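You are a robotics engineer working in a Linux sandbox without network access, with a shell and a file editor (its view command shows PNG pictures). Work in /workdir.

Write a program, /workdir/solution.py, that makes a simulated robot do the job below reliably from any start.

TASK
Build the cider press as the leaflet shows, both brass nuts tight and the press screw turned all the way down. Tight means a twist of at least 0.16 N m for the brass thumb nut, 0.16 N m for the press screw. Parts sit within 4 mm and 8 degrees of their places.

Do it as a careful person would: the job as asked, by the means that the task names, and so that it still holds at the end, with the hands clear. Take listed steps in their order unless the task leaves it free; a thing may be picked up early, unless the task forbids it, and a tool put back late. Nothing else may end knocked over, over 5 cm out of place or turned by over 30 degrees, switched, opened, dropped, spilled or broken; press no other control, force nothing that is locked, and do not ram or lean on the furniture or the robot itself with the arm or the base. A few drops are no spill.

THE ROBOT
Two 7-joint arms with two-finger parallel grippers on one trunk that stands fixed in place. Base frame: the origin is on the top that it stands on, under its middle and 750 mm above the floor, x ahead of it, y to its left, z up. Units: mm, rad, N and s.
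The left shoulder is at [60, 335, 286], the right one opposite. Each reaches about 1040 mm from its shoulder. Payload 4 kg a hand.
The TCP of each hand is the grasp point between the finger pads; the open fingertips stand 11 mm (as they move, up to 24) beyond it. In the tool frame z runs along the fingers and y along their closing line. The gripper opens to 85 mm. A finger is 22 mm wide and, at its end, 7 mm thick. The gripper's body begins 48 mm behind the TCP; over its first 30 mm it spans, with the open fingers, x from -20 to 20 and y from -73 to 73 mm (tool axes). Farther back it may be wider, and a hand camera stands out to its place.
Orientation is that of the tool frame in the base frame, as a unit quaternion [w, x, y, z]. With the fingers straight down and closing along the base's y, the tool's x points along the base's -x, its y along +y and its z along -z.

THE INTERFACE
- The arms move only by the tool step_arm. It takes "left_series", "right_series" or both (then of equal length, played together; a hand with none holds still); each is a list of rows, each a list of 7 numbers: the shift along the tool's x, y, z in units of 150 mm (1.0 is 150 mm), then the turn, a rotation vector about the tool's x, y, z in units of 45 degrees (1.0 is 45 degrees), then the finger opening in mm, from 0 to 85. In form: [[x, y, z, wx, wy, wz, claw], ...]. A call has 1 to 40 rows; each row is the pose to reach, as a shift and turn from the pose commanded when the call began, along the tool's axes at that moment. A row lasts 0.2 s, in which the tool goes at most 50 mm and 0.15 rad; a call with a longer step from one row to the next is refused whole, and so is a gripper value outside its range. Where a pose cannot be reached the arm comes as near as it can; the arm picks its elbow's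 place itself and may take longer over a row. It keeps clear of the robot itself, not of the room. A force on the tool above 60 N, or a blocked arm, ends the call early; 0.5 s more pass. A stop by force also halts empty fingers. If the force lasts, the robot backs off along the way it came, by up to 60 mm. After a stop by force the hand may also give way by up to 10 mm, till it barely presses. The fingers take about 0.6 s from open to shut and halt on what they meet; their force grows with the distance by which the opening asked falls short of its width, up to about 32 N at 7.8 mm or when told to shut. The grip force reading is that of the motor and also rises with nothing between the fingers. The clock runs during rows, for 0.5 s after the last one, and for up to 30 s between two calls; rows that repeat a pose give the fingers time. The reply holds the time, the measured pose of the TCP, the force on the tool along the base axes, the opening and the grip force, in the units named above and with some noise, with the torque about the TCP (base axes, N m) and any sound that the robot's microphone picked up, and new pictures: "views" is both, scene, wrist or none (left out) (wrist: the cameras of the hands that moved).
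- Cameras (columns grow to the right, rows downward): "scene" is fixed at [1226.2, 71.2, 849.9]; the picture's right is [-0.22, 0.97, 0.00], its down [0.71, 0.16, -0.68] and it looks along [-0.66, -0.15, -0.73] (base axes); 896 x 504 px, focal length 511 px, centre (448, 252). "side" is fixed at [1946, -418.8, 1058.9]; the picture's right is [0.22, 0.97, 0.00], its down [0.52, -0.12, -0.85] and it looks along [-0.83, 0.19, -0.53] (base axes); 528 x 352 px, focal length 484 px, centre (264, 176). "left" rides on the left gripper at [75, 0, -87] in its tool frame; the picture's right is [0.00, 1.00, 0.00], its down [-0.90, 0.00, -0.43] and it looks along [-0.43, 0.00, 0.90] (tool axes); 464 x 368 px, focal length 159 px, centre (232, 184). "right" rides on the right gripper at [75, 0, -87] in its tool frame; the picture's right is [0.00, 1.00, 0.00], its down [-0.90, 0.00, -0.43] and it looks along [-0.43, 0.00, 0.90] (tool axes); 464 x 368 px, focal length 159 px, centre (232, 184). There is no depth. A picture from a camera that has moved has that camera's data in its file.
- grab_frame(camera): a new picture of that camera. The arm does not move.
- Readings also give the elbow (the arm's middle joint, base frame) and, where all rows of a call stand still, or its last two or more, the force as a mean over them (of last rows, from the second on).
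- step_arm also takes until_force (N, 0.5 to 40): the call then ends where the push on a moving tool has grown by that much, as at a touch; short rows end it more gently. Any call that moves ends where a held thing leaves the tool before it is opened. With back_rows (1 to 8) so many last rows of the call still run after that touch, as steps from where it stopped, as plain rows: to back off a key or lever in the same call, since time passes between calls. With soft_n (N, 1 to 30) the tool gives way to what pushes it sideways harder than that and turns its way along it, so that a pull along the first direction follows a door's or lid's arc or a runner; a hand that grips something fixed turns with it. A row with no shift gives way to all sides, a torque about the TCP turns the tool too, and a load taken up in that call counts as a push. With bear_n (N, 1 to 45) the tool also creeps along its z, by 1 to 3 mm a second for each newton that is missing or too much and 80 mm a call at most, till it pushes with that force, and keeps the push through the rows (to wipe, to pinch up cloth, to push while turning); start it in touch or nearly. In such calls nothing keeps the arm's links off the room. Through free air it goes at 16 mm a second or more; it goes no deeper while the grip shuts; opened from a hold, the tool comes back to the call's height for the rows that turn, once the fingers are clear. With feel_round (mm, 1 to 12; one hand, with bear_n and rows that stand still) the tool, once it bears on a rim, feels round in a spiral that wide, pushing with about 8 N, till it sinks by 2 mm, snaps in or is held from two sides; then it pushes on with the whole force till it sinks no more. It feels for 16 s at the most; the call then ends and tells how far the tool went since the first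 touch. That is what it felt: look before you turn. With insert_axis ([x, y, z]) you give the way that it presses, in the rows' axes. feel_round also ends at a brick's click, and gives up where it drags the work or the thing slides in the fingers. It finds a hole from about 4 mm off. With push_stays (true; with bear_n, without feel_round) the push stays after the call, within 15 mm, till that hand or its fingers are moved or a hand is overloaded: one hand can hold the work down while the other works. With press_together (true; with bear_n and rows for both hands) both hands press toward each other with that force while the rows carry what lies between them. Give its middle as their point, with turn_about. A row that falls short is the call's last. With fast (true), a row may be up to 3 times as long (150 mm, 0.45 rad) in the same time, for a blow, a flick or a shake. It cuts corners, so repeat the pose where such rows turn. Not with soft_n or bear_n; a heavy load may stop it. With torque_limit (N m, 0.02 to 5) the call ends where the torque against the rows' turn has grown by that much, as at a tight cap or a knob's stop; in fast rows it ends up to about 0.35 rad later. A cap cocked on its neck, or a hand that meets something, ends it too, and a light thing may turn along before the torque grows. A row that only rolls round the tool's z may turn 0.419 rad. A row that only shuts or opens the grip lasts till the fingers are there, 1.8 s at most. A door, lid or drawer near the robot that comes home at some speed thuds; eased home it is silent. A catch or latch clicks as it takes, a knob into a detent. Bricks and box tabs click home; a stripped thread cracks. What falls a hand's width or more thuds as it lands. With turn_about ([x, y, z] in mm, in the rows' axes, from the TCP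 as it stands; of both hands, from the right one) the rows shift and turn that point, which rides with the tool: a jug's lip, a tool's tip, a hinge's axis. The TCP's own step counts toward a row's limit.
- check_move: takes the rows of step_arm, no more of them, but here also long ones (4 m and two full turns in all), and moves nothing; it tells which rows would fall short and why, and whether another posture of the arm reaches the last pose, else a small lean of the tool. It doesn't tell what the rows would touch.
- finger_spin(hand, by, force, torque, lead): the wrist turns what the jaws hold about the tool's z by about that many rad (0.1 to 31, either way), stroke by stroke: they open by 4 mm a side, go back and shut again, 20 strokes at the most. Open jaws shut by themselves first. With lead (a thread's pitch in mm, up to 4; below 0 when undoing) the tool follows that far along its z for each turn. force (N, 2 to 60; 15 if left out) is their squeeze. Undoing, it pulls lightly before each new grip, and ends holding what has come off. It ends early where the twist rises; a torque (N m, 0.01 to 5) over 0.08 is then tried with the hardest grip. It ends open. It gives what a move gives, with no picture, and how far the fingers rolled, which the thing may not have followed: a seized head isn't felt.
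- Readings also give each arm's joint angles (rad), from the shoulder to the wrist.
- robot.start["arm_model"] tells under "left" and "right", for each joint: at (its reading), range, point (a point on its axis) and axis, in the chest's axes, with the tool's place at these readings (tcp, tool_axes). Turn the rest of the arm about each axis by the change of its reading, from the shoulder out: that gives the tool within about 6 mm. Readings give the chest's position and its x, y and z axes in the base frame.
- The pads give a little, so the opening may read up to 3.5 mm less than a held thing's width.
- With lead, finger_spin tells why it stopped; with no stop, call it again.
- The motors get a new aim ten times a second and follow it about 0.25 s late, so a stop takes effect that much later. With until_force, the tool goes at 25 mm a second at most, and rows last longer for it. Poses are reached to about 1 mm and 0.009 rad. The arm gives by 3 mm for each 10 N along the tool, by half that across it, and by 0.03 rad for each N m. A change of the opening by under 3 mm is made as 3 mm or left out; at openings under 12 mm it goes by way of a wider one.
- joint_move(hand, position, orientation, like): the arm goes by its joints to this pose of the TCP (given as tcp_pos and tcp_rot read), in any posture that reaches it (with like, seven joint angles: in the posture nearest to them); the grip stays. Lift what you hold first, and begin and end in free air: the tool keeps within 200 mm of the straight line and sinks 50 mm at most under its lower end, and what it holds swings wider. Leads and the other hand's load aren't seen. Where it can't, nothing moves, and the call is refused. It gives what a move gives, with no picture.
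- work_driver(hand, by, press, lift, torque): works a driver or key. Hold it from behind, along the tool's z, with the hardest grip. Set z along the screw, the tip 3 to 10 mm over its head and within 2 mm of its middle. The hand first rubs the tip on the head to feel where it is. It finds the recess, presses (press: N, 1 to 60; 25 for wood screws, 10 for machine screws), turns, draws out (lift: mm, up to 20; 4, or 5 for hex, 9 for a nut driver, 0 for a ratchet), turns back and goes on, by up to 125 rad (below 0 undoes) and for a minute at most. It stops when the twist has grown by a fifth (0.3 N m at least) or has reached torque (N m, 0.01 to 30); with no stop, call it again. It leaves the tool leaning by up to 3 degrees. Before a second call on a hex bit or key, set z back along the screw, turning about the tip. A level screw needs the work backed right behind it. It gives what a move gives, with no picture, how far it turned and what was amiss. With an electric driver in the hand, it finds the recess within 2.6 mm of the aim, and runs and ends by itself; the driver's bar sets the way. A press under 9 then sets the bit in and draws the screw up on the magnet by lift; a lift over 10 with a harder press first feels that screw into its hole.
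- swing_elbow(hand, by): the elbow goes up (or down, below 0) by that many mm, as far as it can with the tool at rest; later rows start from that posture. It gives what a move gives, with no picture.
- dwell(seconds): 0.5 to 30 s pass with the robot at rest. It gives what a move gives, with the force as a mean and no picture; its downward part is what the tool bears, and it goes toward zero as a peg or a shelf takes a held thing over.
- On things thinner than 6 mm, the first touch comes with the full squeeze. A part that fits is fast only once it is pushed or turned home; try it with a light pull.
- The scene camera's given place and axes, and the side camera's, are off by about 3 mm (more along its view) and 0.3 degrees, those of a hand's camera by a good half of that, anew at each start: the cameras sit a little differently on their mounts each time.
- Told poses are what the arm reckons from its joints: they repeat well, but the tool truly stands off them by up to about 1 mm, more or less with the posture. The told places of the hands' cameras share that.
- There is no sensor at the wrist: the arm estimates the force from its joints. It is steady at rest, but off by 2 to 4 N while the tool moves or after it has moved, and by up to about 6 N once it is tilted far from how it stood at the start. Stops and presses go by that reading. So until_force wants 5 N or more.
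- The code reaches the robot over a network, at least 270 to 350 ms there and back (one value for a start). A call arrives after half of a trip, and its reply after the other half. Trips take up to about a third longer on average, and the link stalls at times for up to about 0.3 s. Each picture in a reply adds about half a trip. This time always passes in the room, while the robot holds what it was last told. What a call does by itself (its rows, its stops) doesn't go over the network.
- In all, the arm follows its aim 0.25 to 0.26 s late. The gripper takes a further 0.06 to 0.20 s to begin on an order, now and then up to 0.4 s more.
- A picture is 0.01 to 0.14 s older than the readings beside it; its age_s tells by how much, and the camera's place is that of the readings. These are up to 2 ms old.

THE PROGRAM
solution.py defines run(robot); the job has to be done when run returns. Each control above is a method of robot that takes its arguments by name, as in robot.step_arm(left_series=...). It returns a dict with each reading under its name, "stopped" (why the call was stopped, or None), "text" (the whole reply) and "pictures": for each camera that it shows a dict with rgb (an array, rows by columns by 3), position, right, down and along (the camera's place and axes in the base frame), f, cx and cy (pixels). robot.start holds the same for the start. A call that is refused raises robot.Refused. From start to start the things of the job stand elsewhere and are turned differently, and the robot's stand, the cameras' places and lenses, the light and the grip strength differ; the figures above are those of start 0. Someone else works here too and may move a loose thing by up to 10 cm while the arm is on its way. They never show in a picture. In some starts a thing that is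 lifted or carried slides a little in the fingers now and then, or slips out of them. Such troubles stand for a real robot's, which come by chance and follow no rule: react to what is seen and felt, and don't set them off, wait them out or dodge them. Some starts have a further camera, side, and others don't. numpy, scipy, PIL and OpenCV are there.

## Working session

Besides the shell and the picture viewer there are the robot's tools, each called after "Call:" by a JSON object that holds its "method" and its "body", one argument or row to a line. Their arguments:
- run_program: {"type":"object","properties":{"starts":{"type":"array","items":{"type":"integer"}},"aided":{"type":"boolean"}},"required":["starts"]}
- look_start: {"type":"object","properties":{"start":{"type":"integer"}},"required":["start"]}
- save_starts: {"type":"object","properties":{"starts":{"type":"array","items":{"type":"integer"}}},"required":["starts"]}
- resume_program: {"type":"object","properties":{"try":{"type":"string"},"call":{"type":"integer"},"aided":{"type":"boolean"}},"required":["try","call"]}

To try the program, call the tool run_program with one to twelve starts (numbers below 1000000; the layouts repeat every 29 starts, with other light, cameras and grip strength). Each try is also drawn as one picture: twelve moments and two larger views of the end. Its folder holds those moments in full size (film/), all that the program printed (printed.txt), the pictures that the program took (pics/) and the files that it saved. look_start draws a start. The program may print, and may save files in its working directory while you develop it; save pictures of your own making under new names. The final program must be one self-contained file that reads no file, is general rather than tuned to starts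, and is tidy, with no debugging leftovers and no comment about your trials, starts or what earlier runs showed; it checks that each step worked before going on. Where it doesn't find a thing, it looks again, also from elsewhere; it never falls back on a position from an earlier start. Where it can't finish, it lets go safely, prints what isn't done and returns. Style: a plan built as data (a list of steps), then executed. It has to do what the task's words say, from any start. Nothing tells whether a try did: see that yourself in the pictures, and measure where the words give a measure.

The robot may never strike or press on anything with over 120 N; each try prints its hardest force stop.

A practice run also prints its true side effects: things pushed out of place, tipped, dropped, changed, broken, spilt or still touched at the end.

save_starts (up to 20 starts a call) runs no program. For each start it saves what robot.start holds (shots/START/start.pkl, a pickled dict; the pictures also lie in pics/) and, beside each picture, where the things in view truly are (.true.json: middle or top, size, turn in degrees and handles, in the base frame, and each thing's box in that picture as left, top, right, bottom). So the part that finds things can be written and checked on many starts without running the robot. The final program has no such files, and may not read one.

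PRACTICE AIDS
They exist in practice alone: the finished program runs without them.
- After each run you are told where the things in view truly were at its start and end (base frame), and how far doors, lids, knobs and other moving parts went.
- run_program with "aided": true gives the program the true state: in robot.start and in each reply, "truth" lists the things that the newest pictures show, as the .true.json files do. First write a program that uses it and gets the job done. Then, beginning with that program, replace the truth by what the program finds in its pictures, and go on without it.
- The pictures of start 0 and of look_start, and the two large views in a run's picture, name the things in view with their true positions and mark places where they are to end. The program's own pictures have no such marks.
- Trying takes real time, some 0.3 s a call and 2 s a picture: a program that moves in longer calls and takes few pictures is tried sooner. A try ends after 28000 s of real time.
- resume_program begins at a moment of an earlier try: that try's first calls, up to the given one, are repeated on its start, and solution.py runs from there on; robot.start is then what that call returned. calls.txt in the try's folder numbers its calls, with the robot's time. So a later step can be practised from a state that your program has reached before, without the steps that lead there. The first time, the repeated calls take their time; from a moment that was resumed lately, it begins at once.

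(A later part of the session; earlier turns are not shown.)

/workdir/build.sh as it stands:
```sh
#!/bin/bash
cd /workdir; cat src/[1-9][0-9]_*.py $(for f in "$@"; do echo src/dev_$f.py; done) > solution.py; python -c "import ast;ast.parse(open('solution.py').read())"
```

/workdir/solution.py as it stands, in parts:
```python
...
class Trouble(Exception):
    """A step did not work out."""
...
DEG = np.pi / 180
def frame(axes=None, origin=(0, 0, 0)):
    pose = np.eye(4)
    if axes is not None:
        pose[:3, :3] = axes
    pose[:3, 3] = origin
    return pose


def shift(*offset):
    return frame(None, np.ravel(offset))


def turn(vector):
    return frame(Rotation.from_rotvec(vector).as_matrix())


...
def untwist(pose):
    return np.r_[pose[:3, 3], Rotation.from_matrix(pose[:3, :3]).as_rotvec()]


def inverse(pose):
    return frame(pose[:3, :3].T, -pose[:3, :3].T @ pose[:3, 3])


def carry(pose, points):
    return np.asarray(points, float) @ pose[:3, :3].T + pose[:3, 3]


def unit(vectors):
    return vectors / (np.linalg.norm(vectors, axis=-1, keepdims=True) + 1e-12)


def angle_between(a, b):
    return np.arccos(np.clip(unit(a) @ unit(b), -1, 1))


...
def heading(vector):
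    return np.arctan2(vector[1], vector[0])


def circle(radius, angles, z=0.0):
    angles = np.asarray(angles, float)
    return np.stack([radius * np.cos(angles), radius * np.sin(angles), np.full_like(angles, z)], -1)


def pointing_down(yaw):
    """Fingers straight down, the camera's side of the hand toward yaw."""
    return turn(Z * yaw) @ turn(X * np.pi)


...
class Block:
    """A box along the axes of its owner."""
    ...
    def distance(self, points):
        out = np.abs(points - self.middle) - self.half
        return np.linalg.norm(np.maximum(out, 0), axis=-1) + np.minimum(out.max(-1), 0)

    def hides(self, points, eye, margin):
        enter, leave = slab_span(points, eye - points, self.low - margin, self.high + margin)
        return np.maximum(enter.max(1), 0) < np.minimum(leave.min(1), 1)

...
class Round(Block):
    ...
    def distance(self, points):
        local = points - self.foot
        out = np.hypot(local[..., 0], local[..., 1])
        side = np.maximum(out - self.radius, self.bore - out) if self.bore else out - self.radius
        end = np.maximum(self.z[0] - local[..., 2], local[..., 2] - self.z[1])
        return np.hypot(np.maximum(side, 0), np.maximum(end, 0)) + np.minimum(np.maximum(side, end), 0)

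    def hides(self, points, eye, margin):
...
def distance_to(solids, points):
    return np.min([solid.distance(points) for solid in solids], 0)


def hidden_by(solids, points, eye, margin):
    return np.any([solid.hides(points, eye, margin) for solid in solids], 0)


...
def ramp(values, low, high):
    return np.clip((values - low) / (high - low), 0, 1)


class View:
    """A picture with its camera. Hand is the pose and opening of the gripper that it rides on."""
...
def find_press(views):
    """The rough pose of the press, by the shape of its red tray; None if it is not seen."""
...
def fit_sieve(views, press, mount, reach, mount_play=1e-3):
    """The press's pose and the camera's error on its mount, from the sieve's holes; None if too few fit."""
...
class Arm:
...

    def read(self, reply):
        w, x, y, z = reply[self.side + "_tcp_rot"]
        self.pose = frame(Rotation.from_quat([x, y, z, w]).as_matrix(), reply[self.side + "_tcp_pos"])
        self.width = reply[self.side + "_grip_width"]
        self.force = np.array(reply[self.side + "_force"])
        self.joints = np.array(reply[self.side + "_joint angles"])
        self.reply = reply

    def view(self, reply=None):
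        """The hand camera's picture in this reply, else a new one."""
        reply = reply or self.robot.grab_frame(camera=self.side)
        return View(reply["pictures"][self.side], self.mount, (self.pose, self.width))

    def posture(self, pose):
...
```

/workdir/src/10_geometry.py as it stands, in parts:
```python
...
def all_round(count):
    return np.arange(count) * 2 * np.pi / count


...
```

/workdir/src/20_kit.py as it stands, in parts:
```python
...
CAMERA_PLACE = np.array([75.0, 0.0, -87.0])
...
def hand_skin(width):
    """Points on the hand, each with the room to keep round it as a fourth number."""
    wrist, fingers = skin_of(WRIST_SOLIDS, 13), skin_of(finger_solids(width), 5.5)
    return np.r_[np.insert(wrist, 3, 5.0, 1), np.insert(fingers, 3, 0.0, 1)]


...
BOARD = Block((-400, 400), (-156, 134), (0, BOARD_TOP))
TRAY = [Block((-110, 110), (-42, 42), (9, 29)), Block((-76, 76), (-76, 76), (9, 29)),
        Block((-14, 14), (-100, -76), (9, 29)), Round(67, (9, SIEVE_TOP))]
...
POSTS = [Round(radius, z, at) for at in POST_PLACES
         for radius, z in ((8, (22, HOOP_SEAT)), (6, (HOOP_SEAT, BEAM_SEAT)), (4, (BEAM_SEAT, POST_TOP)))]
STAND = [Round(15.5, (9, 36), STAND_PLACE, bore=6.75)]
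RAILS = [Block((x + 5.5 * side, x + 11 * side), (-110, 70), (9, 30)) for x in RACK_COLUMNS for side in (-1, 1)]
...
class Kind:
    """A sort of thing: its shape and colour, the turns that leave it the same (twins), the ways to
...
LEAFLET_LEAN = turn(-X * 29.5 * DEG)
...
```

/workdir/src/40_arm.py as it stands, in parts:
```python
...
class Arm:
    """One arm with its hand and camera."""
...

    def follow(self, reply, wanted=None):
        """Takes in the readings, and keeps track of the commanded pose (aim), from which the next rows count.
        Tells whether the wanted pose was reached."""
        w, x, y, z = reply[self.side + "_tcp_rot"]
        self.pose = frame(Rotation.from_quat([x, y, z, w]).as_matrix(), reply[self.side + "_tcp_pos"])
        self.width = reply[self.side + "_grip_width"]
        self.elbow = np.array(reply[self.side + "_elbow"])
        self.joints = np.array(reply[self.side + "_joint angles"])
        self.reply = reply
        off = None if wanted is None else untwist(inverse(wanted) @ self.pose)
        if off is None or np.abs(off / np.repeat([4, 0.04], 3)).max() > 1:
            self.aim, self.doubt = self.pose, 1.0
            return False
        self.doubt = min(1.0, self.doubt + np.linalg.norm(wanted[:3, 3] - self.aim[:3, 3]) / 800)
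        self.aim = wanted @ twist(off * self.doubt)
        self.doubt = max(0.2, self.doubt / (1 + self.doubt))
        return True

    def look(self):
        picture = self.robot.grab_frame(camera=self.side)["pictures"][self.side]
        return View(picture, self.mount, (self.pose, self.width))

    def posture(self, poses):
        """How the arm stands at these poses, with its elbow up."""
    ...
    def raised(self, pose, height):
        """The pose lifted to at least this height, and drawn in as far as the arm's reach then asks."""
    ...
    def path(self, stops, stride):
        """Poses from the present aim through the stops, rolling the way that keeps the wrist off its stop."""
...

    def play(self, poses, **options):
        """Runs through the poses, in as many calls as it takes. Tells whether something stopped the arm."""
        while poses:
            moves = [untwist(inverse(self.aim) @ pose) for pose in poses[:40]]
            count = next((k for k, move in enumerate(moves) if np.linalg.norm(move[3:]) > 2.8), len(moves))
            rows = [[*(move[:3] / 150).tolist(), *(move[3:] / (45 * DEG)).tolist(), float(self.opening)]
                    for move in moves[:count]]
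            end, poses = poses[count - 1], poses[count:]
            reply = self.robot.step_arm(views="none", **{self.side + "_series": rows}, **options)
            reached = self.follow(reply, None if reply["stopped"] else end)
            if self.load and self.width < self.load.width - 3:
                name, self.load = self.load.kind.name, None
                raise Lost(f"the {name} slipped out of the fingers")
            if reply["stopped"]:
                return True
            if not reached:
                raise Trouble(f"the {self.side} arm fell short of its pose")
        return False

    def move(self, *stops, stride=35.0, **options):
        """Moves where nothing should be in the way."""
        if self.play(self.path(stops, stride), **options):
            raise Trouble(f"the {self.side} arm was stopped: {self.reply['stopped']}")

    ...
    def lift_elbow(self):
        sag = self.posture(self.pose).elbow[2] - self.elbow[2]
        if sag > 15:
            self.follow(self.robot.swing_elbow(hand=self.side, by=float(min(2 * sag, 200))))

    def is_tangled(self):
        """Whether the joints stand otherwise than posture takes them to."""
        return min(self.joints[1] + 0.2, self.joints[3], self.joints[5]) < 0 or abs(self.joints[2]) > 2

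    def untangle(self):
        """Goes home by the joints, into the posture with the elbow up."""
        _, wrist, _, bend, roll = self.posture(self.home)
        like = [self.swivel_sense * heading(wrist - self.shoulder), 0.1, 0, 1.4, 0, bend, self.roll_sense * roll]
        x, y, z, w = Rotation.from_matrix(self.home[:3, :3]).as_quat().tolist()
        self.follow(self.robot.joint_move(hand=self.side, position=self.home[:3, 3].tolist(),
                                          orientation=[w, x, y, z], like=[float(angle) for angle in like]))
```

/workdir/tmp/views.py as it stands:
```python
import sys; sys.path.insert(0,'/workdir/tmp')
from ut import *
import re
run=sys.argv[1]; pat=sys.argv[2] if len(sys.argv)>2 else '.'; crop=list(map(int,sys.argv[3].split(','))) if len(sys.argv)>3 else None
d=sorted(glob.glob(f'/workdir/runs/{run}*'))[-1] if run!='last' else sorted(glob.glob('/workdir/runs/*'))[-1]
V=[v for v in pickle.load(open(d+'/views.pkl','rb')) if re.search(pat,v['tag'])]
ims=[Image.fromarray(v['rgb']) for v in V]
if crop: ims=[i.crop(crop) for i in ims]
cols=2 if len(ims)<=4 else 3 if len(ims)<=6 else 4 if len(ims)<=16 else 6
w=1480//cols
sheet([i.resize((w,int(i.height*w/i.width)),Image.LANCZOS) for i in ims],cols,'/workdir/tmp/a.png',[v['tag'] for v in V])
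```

```bash
cd /workdir && python - <<'E'
p='src/40_arm.py'
s=open(p).read()
a=s.index('    def follow(self'); b=s.index('        off = None if wanted')
s=s[:a]+'''    def read(self, reply):
        w, x, y, z = reply[self.side + "_tcp_rot"]
        self.pose = frame(Rotation.from_quat([x, y, z, w]).as_matrix(), reply[self.side + "_tcp_pos"])
        self.width = reply[self.side + "_grip_width"]
        self.elbow = np.array(reply[self.side + "_elbow"])
        self.joints = np.array(reply[self.side + "_joint angles"])
        self.reply = reply

    def follow(self, reply, wanted=None):
        """Keeps track of the commanded pose (aim), from which the next rows count.
        Tells whether the wanted pose was reached."""
        self.read(reply)
'''+s[b:]
s=s.replace('''        picture = self.robot.grab_frame(camera=self.side)["pictures"][self.side]
        return View(picture, self.mount, (self.pose, self.width))''','''        self.read(self.robot.grab_frame(camera=self.side))
        return View(self.reply["pictures"][self.side], self.mount, (self.pose, self.width))''')
open(p,'w').write(s)
p='src/20_kit.py'
s=open(p).read()
s+='''BACKDROP = Kind("backdrop", None, [Block((-450, 450), (0, 60), (0, 302))])
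BASE = Kind("base", "red", TRAY + POSTS)
RACK = Kind("rack", None, RAILS + STAND)
'''
open(p,'w').write(s)
E
cat > src/50_bench.py <<'E'


# ---------------------------------------------------------------- the bench

class Thing:
    def __init__(self, kind, pose):
        self.kind, self.pose = kind, pose

    @property
    def middle(self):
        return carry(self.pose, self.kind.bounds.middle)


class Bench:
    """What is known to stand where."""

    def __init__(self):
        self.press = None
        self.leaflet = None
        self.loose = []
        self.seated = []

    def obstacles(self):
        """Each thing with the doubt about its place. Until the leaflet is found, all behind the board is shut."""
        leaflet = self.leaflet or Thing(BACKDROP, self.press @ shift(0, BOARD.high[1] + 15, 0) @ LEAFLET_LEAN)
        fixed = [Thing(BASE, self.press), Thing(RACK, self.press)] + self.seated
        return [(thing, 0.0) for thing in fixed] + [(thing, 2.5) for thing in self.loose] + [(leaflet, 8.0)]

    def above_ground(self, points):
        """The distance of points from the table and the board."""
        return np.minimum(points[..., 2], BOARD.distance(carry(inverse(self.press), points)))

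    def room(self, body, ignore=None, enough=20.0):
        """The least distance between the body's points and anything on the bench."""
        body = body[body[:, 2] - body[:, 3] < 300]
        points, keep = body[:, :3], body[:, 3]
        least = np.min(self.above_ground(points) - keep, initial=enough)
        for thing, doubt in self.obstacles():
            radius = np.linalg.norm(thing.kind.bounds.half) + doubt + max(least, 0)
            near = np.square(points - thing.middle).sum(1) < np.square(radius + keep)
            if thing is not ignore and near.any():
                local = carry(inverse(thing.pose), points[near])
                least = min(least, (distance_to(thing.kind.solids, local) - keep[near]).min() - doubt)
        return least

    def screens(self, ignore=None):
        """What may stand between a camera and a part."""
        return [thing for thing, _ in self.obstacles() if thing is not ignore and thing.kind is not BACKDROP]


def in_sight(points, eye, screens):
    """Which of the points no screen hides from the eye."""
    free = np.ones(len(points), bool)
    for screen in screens:
        into = inverse(screen.pose)
        local, local_eye = carry(into, points), carry(into, eye)
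        if screen.kind.bounds.hides(local, local_eye, 0.5).any():
            free &= ~hidden_by(screen.kind.solids, local, local_eye, 0.5)
    return free
E
cat > src/70_work.py <<'E'


# ---------------------------------------------------------------- getting about

CRUISE_HEIGHTS = (0, 140, 180, 220, 260, 300, 340, 380)
TALLEST_LOOSE = 100.0
CALIBRATION_TOUR = ((-60, 340, -100), (60, 230, -100), (0, 230, 0), (-40, 230, 100))
SURVEY_TOUR = ((-330, -30), (-170, -130), (-130, 110), (50, -140), (110, 130), (230, -120), (300, 60), (410, -70))


def outlooks():
    """Attitudes of the hand, with a line of sight of its camera and what each costs."""
    leans = [(np.eye(4), 0.0)] + [(turn(circle(lean, azimuth)), 0.6 * lean)
                                  for lean in (20 * DEG, 40 * DEG) for azimuth in all_round(8)]
    sights = [(unit(np.array(sight)), cost) for sight, cost in
              (((-0.25, 0, 1), 0.0), ((-0.15, 0.5, 1), 0.15), ((-0.15, -0.5, 1), 0.15))]
    for (lean, lean_cost), yaw, (sight, sight_cost) in itertools.product(leans, all_round(12), sights):
        attitude = lean @ pointing_down(yaw)
        yield attitude, carry(attitude, sight), lean_cost + sight_cost


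OUTLOOK_ATTITUDES, OUTLOOK_SIGHTS, OUTLOOK_COSTS = map(np.array, zip(*outlooks()))


class Worker:
    """The robot at its bench: it moves the arms about and looks at things."""

    def __init__(self, robot):
        self.robot = robot
        self.arms = [Arm(robot, "left"), Arm(robot, "right")]
        self.arm = self.arms[0]
        self.bench = Bench()

    def use(self, arm):
        if arm is not self.arm:
            self.park()
            self.arm = arm

    def park(self):
        arm = self.arm
        if arm.is_tangled():
            arm.move(arm.raised(arm.aim, arm.home[2, 3]))
            arm.untangle()
        self.travel(arm.home)
        arm.lift_elbow()

    def travel(self, goal):
        """Goes up, across at the lowest height that is clear, and down to the goal."""
        arm = self.arm

        def room(poses, floor=-np.inf):
            body = arm.body(poses, max(arm.width, arm.opening), arm.load)
            return min(self.bench.room(body), (body[:, 2] - floor).min() + 15)

        at_ends = min(room([arm.aim]), room([goal]), 12)
        for height in CRUISE_HEIGHTS:
            stops = [arm.raised(arm.aim, height), arm.raised(goal, height), goal]
            rising, across, whole = (arm.path(stops[:count], 35.0) for count in (1, 2, 3))
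            if room(across[len(rising) - 1:], TALLEST_LOOSE) > 18 and room(whole) > at_ends - 3:
                break
        arm.move(*stops)

    def look_at(self, target, distance, earlier=(), arms=None, ignore=None):
        """A new view of the target from about this distance, and from another side than the earlier ones."""
        options = []
        for arm, stretch in itertools.product(arms or self.arms, (1, 1.25, 1.6, 2.2)):
            eyes = target - stretch * distance * OUTLOOK_SIGHTS
            poses = OUTLOOK_ATTITUDES.copy()
            poses[:, :3, 3] = eyes - poses[:, :3, :3] @ CAMERA_PLACE
            ease = arm.ease(poses)
            merit = ease - OUTLOOK_COSTS - np.log(stretch) - 0.4 * (arm is not self.arm)
            merit -= 0.03 * np.abs(arm.posture(poses).roll - arm.posture(arm.aim).roll)
            for view in earlier:
                merit -= ramp(angle_between(eyes - target, view.eye - target), 40 * DEG, 0)
            options += [(merit[k], arm, poses[k], eyes[k]) for k in np.flatnonzero(ease > 0.1)]
        for _, arm, pose, eye in sorted(options, key=lambda option: -option[0]):
            if (in_sight(target[None], eye, self.bench.screens(ignore))[0]
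                    and self.bench.room(arm.body([pose], arm.opening, arm.load)) > 14):
                self.use(arm)
                self.travel(pose)
                return arm.look()
        raise Trouble("there is no clear place to look from")

    def room_views(self):
        cameras = [name for name in self.robot.start["pictures"] if name in ("scene", "side")]
        return [View(self.robot.grab_frame(camera=name)["pictures"][name]) for name in cameras]

    def calibrate(self, arm):
        """Looks at the sieve from several sides, to learn the press's pose and how the camera sits on the hand."""
        self.use(arm)
        bench, views = self.bench, []
        outward = heading(bench.press[:3, 3] - arm.shoulder)
        for aside, height, yaw in CALIBRATION_TOUR:
            pose = shift(carry(bench.press, height * Z)) @ pointing_down(outward + yaw * DEG) @ shift(aside * Y - CAMERA_PLACE)
            while bench.room(arm.body([pose], arm.opening)) < 18:
                pose = shift(0, 0, 10) @ pose
            self.travel(pose)
            views.append(arm.look())
            if len(views) == 1:
                bench.press, _ = fit_sieve(views, bench.press, arm.mount, 12)
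        bench.press, arm.mount = fit_sieve(views, bench.press, arm.mount, 6, 1)
        for view in views:
            view.pose = view.told @ arm.mount
        return views
E
cat > src/dev_common.py <<'E'

import pickle, time
np.set_printoptions(precision=2, suppress=True, linewidth=200)
LOG = open("log.txt", "w", buffering=1)
def log(*a): print(*a, file=LOG)
VIEWS = []
def keep(tag, v, **k):
    VIEWS.append((tag, v, k)); return v
def dump():
    pickle.dump([dict(tag=tag, told=v.told, pose=v.pose, rgb=v.rgb.astype("u1"), hand=v.hand, f=v.focal, **k) for tag, v, k in VIEWS], open("views.pkl", "wb"))
READINGS = ("time_s", "left_", "right_", "chest ")
class Proxy:
    def __init__(self, robot, first=0):
        self.r, self.n, self.Refused = robot, first, robot.Refused
        self.start = dict(robot.start)
        self.truth = self.start.get("truth")
    def __getattr__(self, name):
        def call(**k):
            out = getattr(self.r, name)(**k)
            self.n += 1
            if name == "grab_frame": self.truth = out.get("truth")
            extra = [l for l in out["text"].split("\n") if l and not l.startswith(READINGS) and "joints allow" not in l and "stops so far" not in l and "changed by as much" not in l and l != "taken"]
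            if extra: log("   #%d %s t=%s" % (self.n, name, out.get("time_s")), " | ".join(extra)[:420])
            return out
        return call
def rel(press, pose): return untwist(inverse(press) @ pose) * [1,1,1,1/DEG,1/DEG,1/DEG]
E
cat > src/dev_survey.py <<'E'
def run(robot):
    robot = Proxy(robot)
    t0 = time.time()
    try:
        W = Worker(robot); B = W.bench
        L, R = W.arms
        B.press = find_press([View(p, hand=(a.pose, a.width) if a else None) for p, a in
             ((p, {"left": L, "right": R}.get(n)) for n, p in robot.start["pictures"].items())])
        L.opening = R.opening = 24
        W.park(); W.arm = R; W.park()
        log("parked", L.joints, R.joints, L.elbow - L.posture(L.pose).elbow, R.elbow - R.posture(R.pose).elbow)
        for v in W.room_views(): keep("room", v, truth=robot.truth)
        for A in (L, R):
            for v in W.calibrate(A): keep("cal" + A.side[0], v)
            log("FIT", A.side, untwist(B.press) * [1,1,1,1,1,1000], untwist(A.mount) * [1,1,1,1000,1000,1000], time.time() - t0)
        for at in SURVEY_TOUR:
            v = keep("sur", W.look_at(carry(B.press, (*at, 45)), 260), press=B.press)
            A = W.arm
            log(at, A.side, rel(B.press, v.pose)[:3], A.joints, A.elbow - A.posture(A.pose).elbow, A.posture(A.pose)[2:])
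        W.park()
        log("time", time.time() - t0, robot.n)
    finally: dump()
E
./build.sh common survey && python -c "
import time;t=time.time()
exec(open('/workdir/solution.py').read().replace('log.txt','/tmp/log.txt'));print(time.time()-t, len(hand_skin(24)))"
```

```text
0.4510385990142822 3028
```

Call:
{"method": "run_program", "body": {
  "starts": [10,4],
  "aided": true
}}

```text
start 10: the program crashed; ended at 24 s after 9 calls; force stops 0; side effects: none; picture: runs/015_start10/film.png
truly, at the start (base frame, mm): oak stave middle [283.0, -304.0, 53.0], turned 45.0 degrees; oak stave middle [313.0, -274.0, 53.0], turned 45.0 degrees; oak stave middle [342.0, -245.0, 53.0], turned 45.0 degrees; oak stave middle [372.0, -215.0, 53.0], turned 45.0 degrees; oak stave middle [241.0, -262.0, 53.0], turned 45.0 degrees; oak stave middle [270.0, -232.0, 53.0], turned 45.0 degrees; oak stave middle [300.0, -202.0, 53.0], turned 45.0 degrees; oak stave middle [330.0, -172.0, 53.0], turned 45.0 degrees; oak stave middle [198.0, -219.0, 53.0], turned 45.0 degrees; oak stave middle [228.0, -189.0, 53.0], turned 45.0 degrees; oak stave middle [257.0, -160.0, 53.0], turned 45.0 degrees; oak stave middle [287.0, -130.0, 53.0], turned 45.0 degrees; iron hoop middle [635.0, 235.0, 17.0], turned 45.0 degrees; oak plunger middle [322.0, -60.0, 53.0], turned 45.0 degrees; thrust cap middle [787.0, 123.0, 17.0], turned -10.0 degrees; press beam middle [716.0, 154.0, 18.0], turned 45.0 degrees
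truly, at the end (base frame, mm): oak stave middle [283.0, -304.0, 53.0], turned 45.0 degrees; oak stave middle [313.0, -274.0, 53.0], turned 45.0 degrees; oak stave middle [342.0, -245.0, 53.0], turned 45.0 degrees; oak stave middle [372.0, -215.0, 53.0], turned 45.0 degrees; oak stave middle [241.0, -262.0, 53.0], turned 45.0 degrees; oak stave middle [270.0, -232.0, 53.0], turned 45.0 degrees; oak stave middle [300.0, -202.0, 53.0], turned 45.0 degrees; oak stave middle [330.0, -172.0, 53.0], turned 45.0 degrees; oak stave middle [198.0, -219.0, 53.0], turned 45.0 degrees; oak stave middle [228.0, -189.0, 53.0], turned 45.0 degrees; oak stave middle [257.0, -160.0, 53.0], turned 45.0 degrees; oak stave middle [287.0, -130.0, 53.0], turned 45.0 degrees; iron hoop middle [635.0, 235.0, 17.0], turned 45.0 degrees; oak plunger middle [322.0, -60.0, 53.0], turned 45.0 degrees; thrust cap middle [787.0, 123.0, 17.0], turned -10.0 degrees; press beam middle [716.0, 154.0, 18.0], turned 45.0 degrees
Traceback (most recent call last):
  File "solution.py", line 914, in run
    for v in W.calibrate(A): keep("cal" + A.side[0], v)
             ~~~~~~~~~~~^^^
  File "solution.py", line 868, in calibrate
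    views.append(arm.look())
                 ~~~~~~~~^^
  File "solution.py", line 608, in look
    self.read(self.robot.grab_frame(camera=self.side))
    ~~~~~~~~~^^^^^^^^^^^^^^^^^^^^^^^^^^^^^^^^^^^^^^^^^
  File "solution.py", line 587, in read
    w, x, y, z = reply[self.side + "_tcp_rot"]
                 ~~~~~^^^^^^^^^^^^^^^^^^^^^^^^
KeyError: 'left_tcp_rot'

start 4: the program crashed; ended at 21 s after 8 calls; force stops 0; side effects: none; picture: runs/015_start4/film.png
truly, at the start (base frame, mm): oak stave middle [283.0, -304.0, 53.0], turned 45.0 degrees; oak stave middle [313.0, -274.0, 53.0], turned 45.0 degrees; oak stave middle [342.0, -245.0, 53.0], turned 45.0 degrees; oak stave middle [372.0, -215.0, 53.0], turned 45.0 degrees; oak stave middle [241.0, -262.0, 53.0], turned 45.0 degrees; oak stave middle [270.0, -232.0, 53.0], turned 45.0 degrees; oak stave middle [300.0, -202.0, 53.0], turned 45.0 degrees; oak stave middle [330.0, -172.0, 53.0], turned 45.0 degrees; oak stave middle [198.0, -219.0, 53.0], turned 45.0 degrees; oak stave middle [228.0, -189.0, 53.0], turned 45.0 degrees; oak stave middle [257.0, -160.0, 53.0], turned 45.0 degrees; oak stave middle [287.0, -130.0, 53.0], turned 45.0 degrees; iron hoop middle [635.0, 235.0, 17.0], turned 45.0 degrees; oak plunger middle [322.0, -60.0, 53.0], turned 45.0 degrees; thrust cap middle [677.0, 29.0, 17.0], turned -41.0 degrees; press beam middle [716.0, 154.0, 18.0], turned 45.0 degrees
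truly, at the end (base frame, mm): oak stave middle [283.0, -304.0, 53.0], turned 45.0 degrees; oak stave middle [313.0, -274.0, 53.0], turned 45.0 degrees; oak stave middle [342.0, -245.0, 53.0], turned 45.0 degrees; oak stave middle [372.0, -215.0, 53.0], turned 45.0 degrees; oak stave middle [241.0, -262.0, 53.0], turned 45.0 degrees; oak stave middle [270.0, -232.0, 53.0], turned 45.0 degrees; oak stave middle [300.0, -202.0, 53.0], turned 45.0 degrees; oak stave middle [330.0, -172.0, 53.0], turned 45.0 degrees; oak stave middle [198.0, -219.0, 53.0], turned 45.0 degrees; oak stave middle [228.0, -189.0, 53.0], turned 45.0 degrees; oak stave middle [257.0, -160.0, 53.0], turned 45.0 degrees; oak stave middle [287.0, -130.0, 53.0], turned 45.0 degrees; iron hoop middle [635.0, 235.0, 17.0], turned 45.0 degrees; oak plunger middle [322.0, -60.0, 53.0], turned 45.0 degrees; thrust cap middle [677.0, 29.0, 17.0], turned -41.0 degrees; press beam middle [716.0, 154.0, 18.0], turned 45.0 degrees
Traceback (most recent call last):
  File "solution.py", line 914, in run
    for v in W.calibrate(A): keep("cal" + A.side[0], v)
             ~~~~~~~~~~~^^^
  File "solution.py", line 868, in calibrate
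    views.append(arm.look())
                 ~~~~~~~~^^
  File "solution.py", line 608, in look
    self.read(self.robot.grab_frame(camera=self.side))
    ~~~~~~~~~^^^^^^^^^^^^^^^^^^^^^^^^^^^^^^^^^^^^^^^^^
  File "solution.py", line 587, in read
    w, x, y, z = reply[self.side + "_tcp_rot"]
                 ~~~~~^^^^^^^^^^^^^^^^^^^^^^^^
KeyError: 'left_tcp_rot'
```

```bash
cd /workdir && python - <<'E'
p='src/40_arm.py'
s=open(p).read()
s=s.replace('''        self.read(self.robot.grab_frame(camera=self.side))
''','''        self.play([self.aim], views="wrist")
''')
s=s.replace('''    def play(self, poses, **options):''','''    def play(self, poses, views="none", **options):''')
s=s.replace('''step_arm(views="none", ''','''step_arm(views=views, ''')
s=s.replace('''    def read(self, reply):
''','''    def follow(self, reply, wanted=None):
        """Takes in the readings and keeps track of the commanded pose (aim), from which the next rows count.
        Tells whether the wanted pose was reached."""
''')
s=s.replace('''

    def follow(self, reply, wanted=None):
        """Keeps track of the commanded pose (aim), from which the next rows count.
        Tells whether the wanted pose was reached."""
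        self.read(reply)
''','\n')
open(p,'w').write(s)
p='src/dev_common.py'
s=open(p).read()
s=s.replace('''if name == "grab_frame": self.truth''','''if out.get("pictures"): self.truth''')
open(p,'w').write(s)
E
./build.sh common survey
```

```text
(no output)
```

Call:
{"method": "run_program", "body": {
  "starts": [10],
  "aided": true
}}

```text
start 10: the program ran to its end; ended at 104 s after 41 calls; force stops 0; side effects: none; picture: runs/016_start10/film.png
truly, at the start (base frame, mm): oak stave middle [283.0, -304.0, 53.0], turned 45.0 degrees; oak stave middle [313.0, -274.0, 53.0], turned 45.0 degrees; oak stave middle [342.0, -245.0, 53.0], turned 45.0 degrees; oak stave middle [372.0, -215.0, 53.0], turned 45.0 degrees; oak stave middle [241.0, -262.0, 53.0], turned 45.0 degrees; oak stave middle [270.0, -232.0, 53.0], turned 45.0 degrees; oak stave middle [300.0, -202.0, 53.0], turned 45.0 degrees; oak stave middle [330.0, -172.0, 53.0], turned 45.0 degrees; oak stave middle [198.0, -219.0, 53.0], turned 45.0 degrees; oak stave middle [228.0, -189.0, 53.0], turned 45.0 degrees; oak stave middle [257.0, -160.0, 53.0], turned 45.0 degrees; oak stave middle [287.0, -130.0, 53.0], turned 45.0 degrees; iron hoop middle [635.0, 235.0, 17.0], turned 45.0 degrees; oak plunger middle [322.0, -60.0, 53.0], turned 45.0 degrees; thrust cap middle [787.0, 123.0, 17.0], turned -10.0 degrees; press beam middle [716.0, 154.0, 18.0], turned 45.0 degrees
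truly, at the end (base frame, mm): oak stave middle [283.0, -304.0, 53.0], turned 45.0 degrees; oak stave middle [313.0, -274.0, 53.0], turned 45.0 degrees; oak stave middle [342.0, -245.0, 53.0], turned 45.0 degrees; oak stave middle [372.0, -215.0, 53.0], turned 45.0 degrees; oak stave middle [241.0, -262.0, 53.0], turned 45.0 degrees; oak stave middle [270.0, -232.0, 53.0], turned 45.0 degrees; oak stave middle [300.0, -202.0, 53.0], turned 45.0 degrees; oak stave middle [330.0, -172.0, 53.0], turned 45.0 degrees; oak stave middle [198.0, -219.0, 53.0], turned 45.0 degrees; oak stave middle [228.0, -189.0, 53.0], turned 45.0 degrees; oak stave middle [257.0, -160.0, 53.0], turned 45.0 degrees; oak stave middle [287.0, -130.0, 53.0], turned 45.0 degrees; iron hoop middle [635.0, 235.0, 17.0], turned 45.0 degrees; oak plunger middle [322.0, -60.0, 53.0], turned 45.0 degrees; thrust cap middle [787.0, 123.0, 17.0], turned -10.0 degrees; press beam middle [716.0, 154.0, 18.0], turned 45.0 degrees
```

```bash
cd /workdir && cat runs/016*/log.txt; python tmp/views.py last 'cal|sur'
```

```text
parked [ 0.09  0.11  0.46  1.52 -0.04  1.52  1.37] [-0.23  0.1   0.07  1.51 -0.01  1.52  1.3 ] [  4.56 -15.09  -0.67] [-2.17 -6.17 -0.73]
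FIT left [484.19  10.62   0.     0.     0.   785.31] [ 0.17  1.11 -1.24 -1.19 -0.15  1.33] 31.197949647903442
FIT right [484.29  10.69   0.     0.     0.   783.28] [-1.61 -2.24 -3.24 -0.77 -4.52 -1.56] 53.38375282287598
(-330, -30) right [-311.98   33.87  298.88] [ 0.06 -0.04 -0.26  2.25 -0.02  0.94  1.78] [ 1.05 -1.97  0.09] (array(326.62), np.float64(0.9434044459379614), np.float64(-1.7666853233872817))
(-170, -130) right [-152.96  -65.62  298.66] [ 0.13  0.37 -0.2   1.74  0.08  1.04  1.73] [  8.25 -27.84  -2.54] (array(474.61), np.float64(1.0300852693293578), np.float64(-1.8120502966980334))
(-130, 110) right [-147.24  174.48  298.36] [ 0.57  0.39 -0.43  1.74  0.19  1.05  1.55] [ 42.42 -33.75  -6.86] (array(474.05), np.float64(1.0349827693101274), np.float64(-1.7262448781112993))
(50, -140) right [ 66.44 -75.99 298.67] [ 0.35  0.85 -0.22  0.87  0.16  1.43  1.58] [ 14.03 -29.36  -7.95] (array(661.59), np.float64(1.4048896301356841), np.float64(-1.6629613728374837))
(110, 130) right [-10.2  137.36 276.85] [ 0.59  0.7  -0.36  1.28  0.25  1.2   1.65] [ 41.91 -40.29 -10.27] (array(585.29), np.float64(1.170518841936573), np.float64(-1.8228710315951804))
(230, -120) right [159.06 -56.48 288.51] [ 0.38  0.91 -0.26  0.88  0.13  1.04  1.54] [ 18.64 -34.19  -9.94] (array(660.99), np.float64(1.0225515763100017), np.float64(-1.6651486318955768))
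(300, 60) right [127.49 118.8  231.96] [ 0.79  0.92 -0.16  0.93  0.44  1.11  1.59] [ 18.91 -18.19  -7.84] (array(653.45), np.float64(1.0757337667798377), np.float64(-1.650952934060489))
(410, -70) right [260.32  -6.2  249.97] [ 0.46  1.05 -0.32  0.84  0.2   0.59  1.45] [ 25.3  -40.46 -13.84] (array(664.45), np.float64(0.5675784096840493), np.float64(-1.6908863535223488))
time 86.86528515815735 41
```

View /workdir/tmp/a.png

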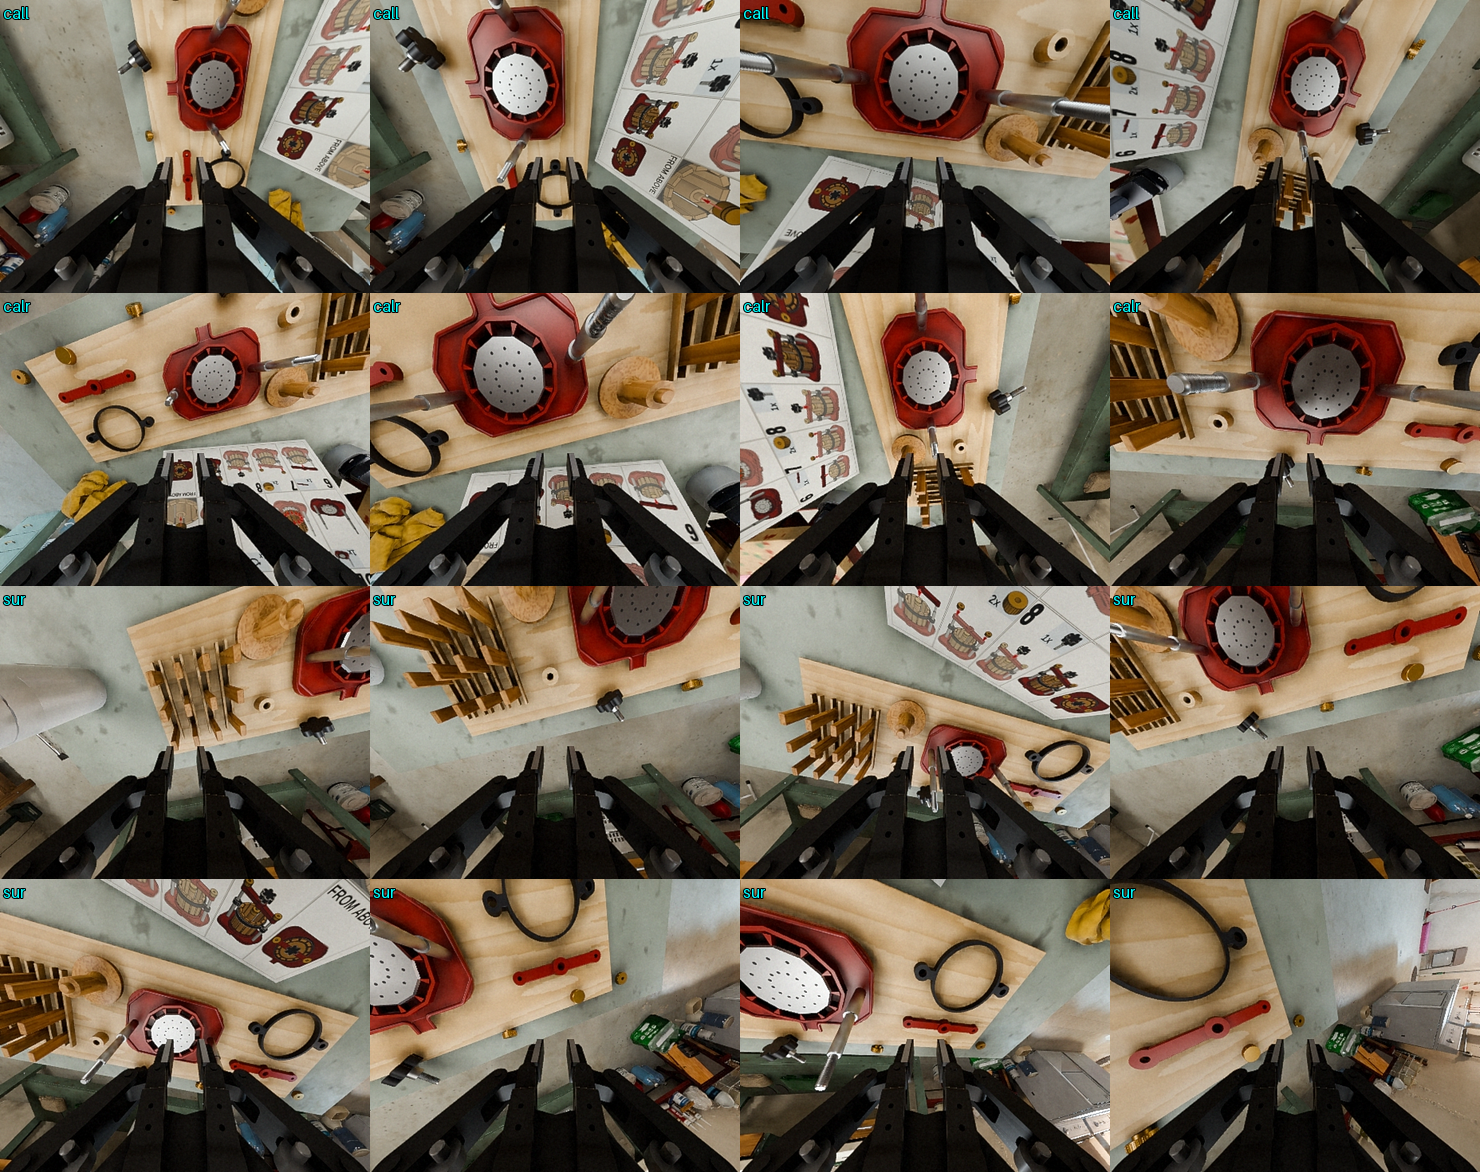

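```bash
cd /workdir && sed -i 's/np.log(stretch) - 0.4 \* (arm is not self.arm)/np.log(stretch) - 0.15 * (arm is not self.arm)/; s/0.6 \* lean)/0.8 * lean)/' src/70_work.py && ./build.sh common survey
```

```text
(no output)
```

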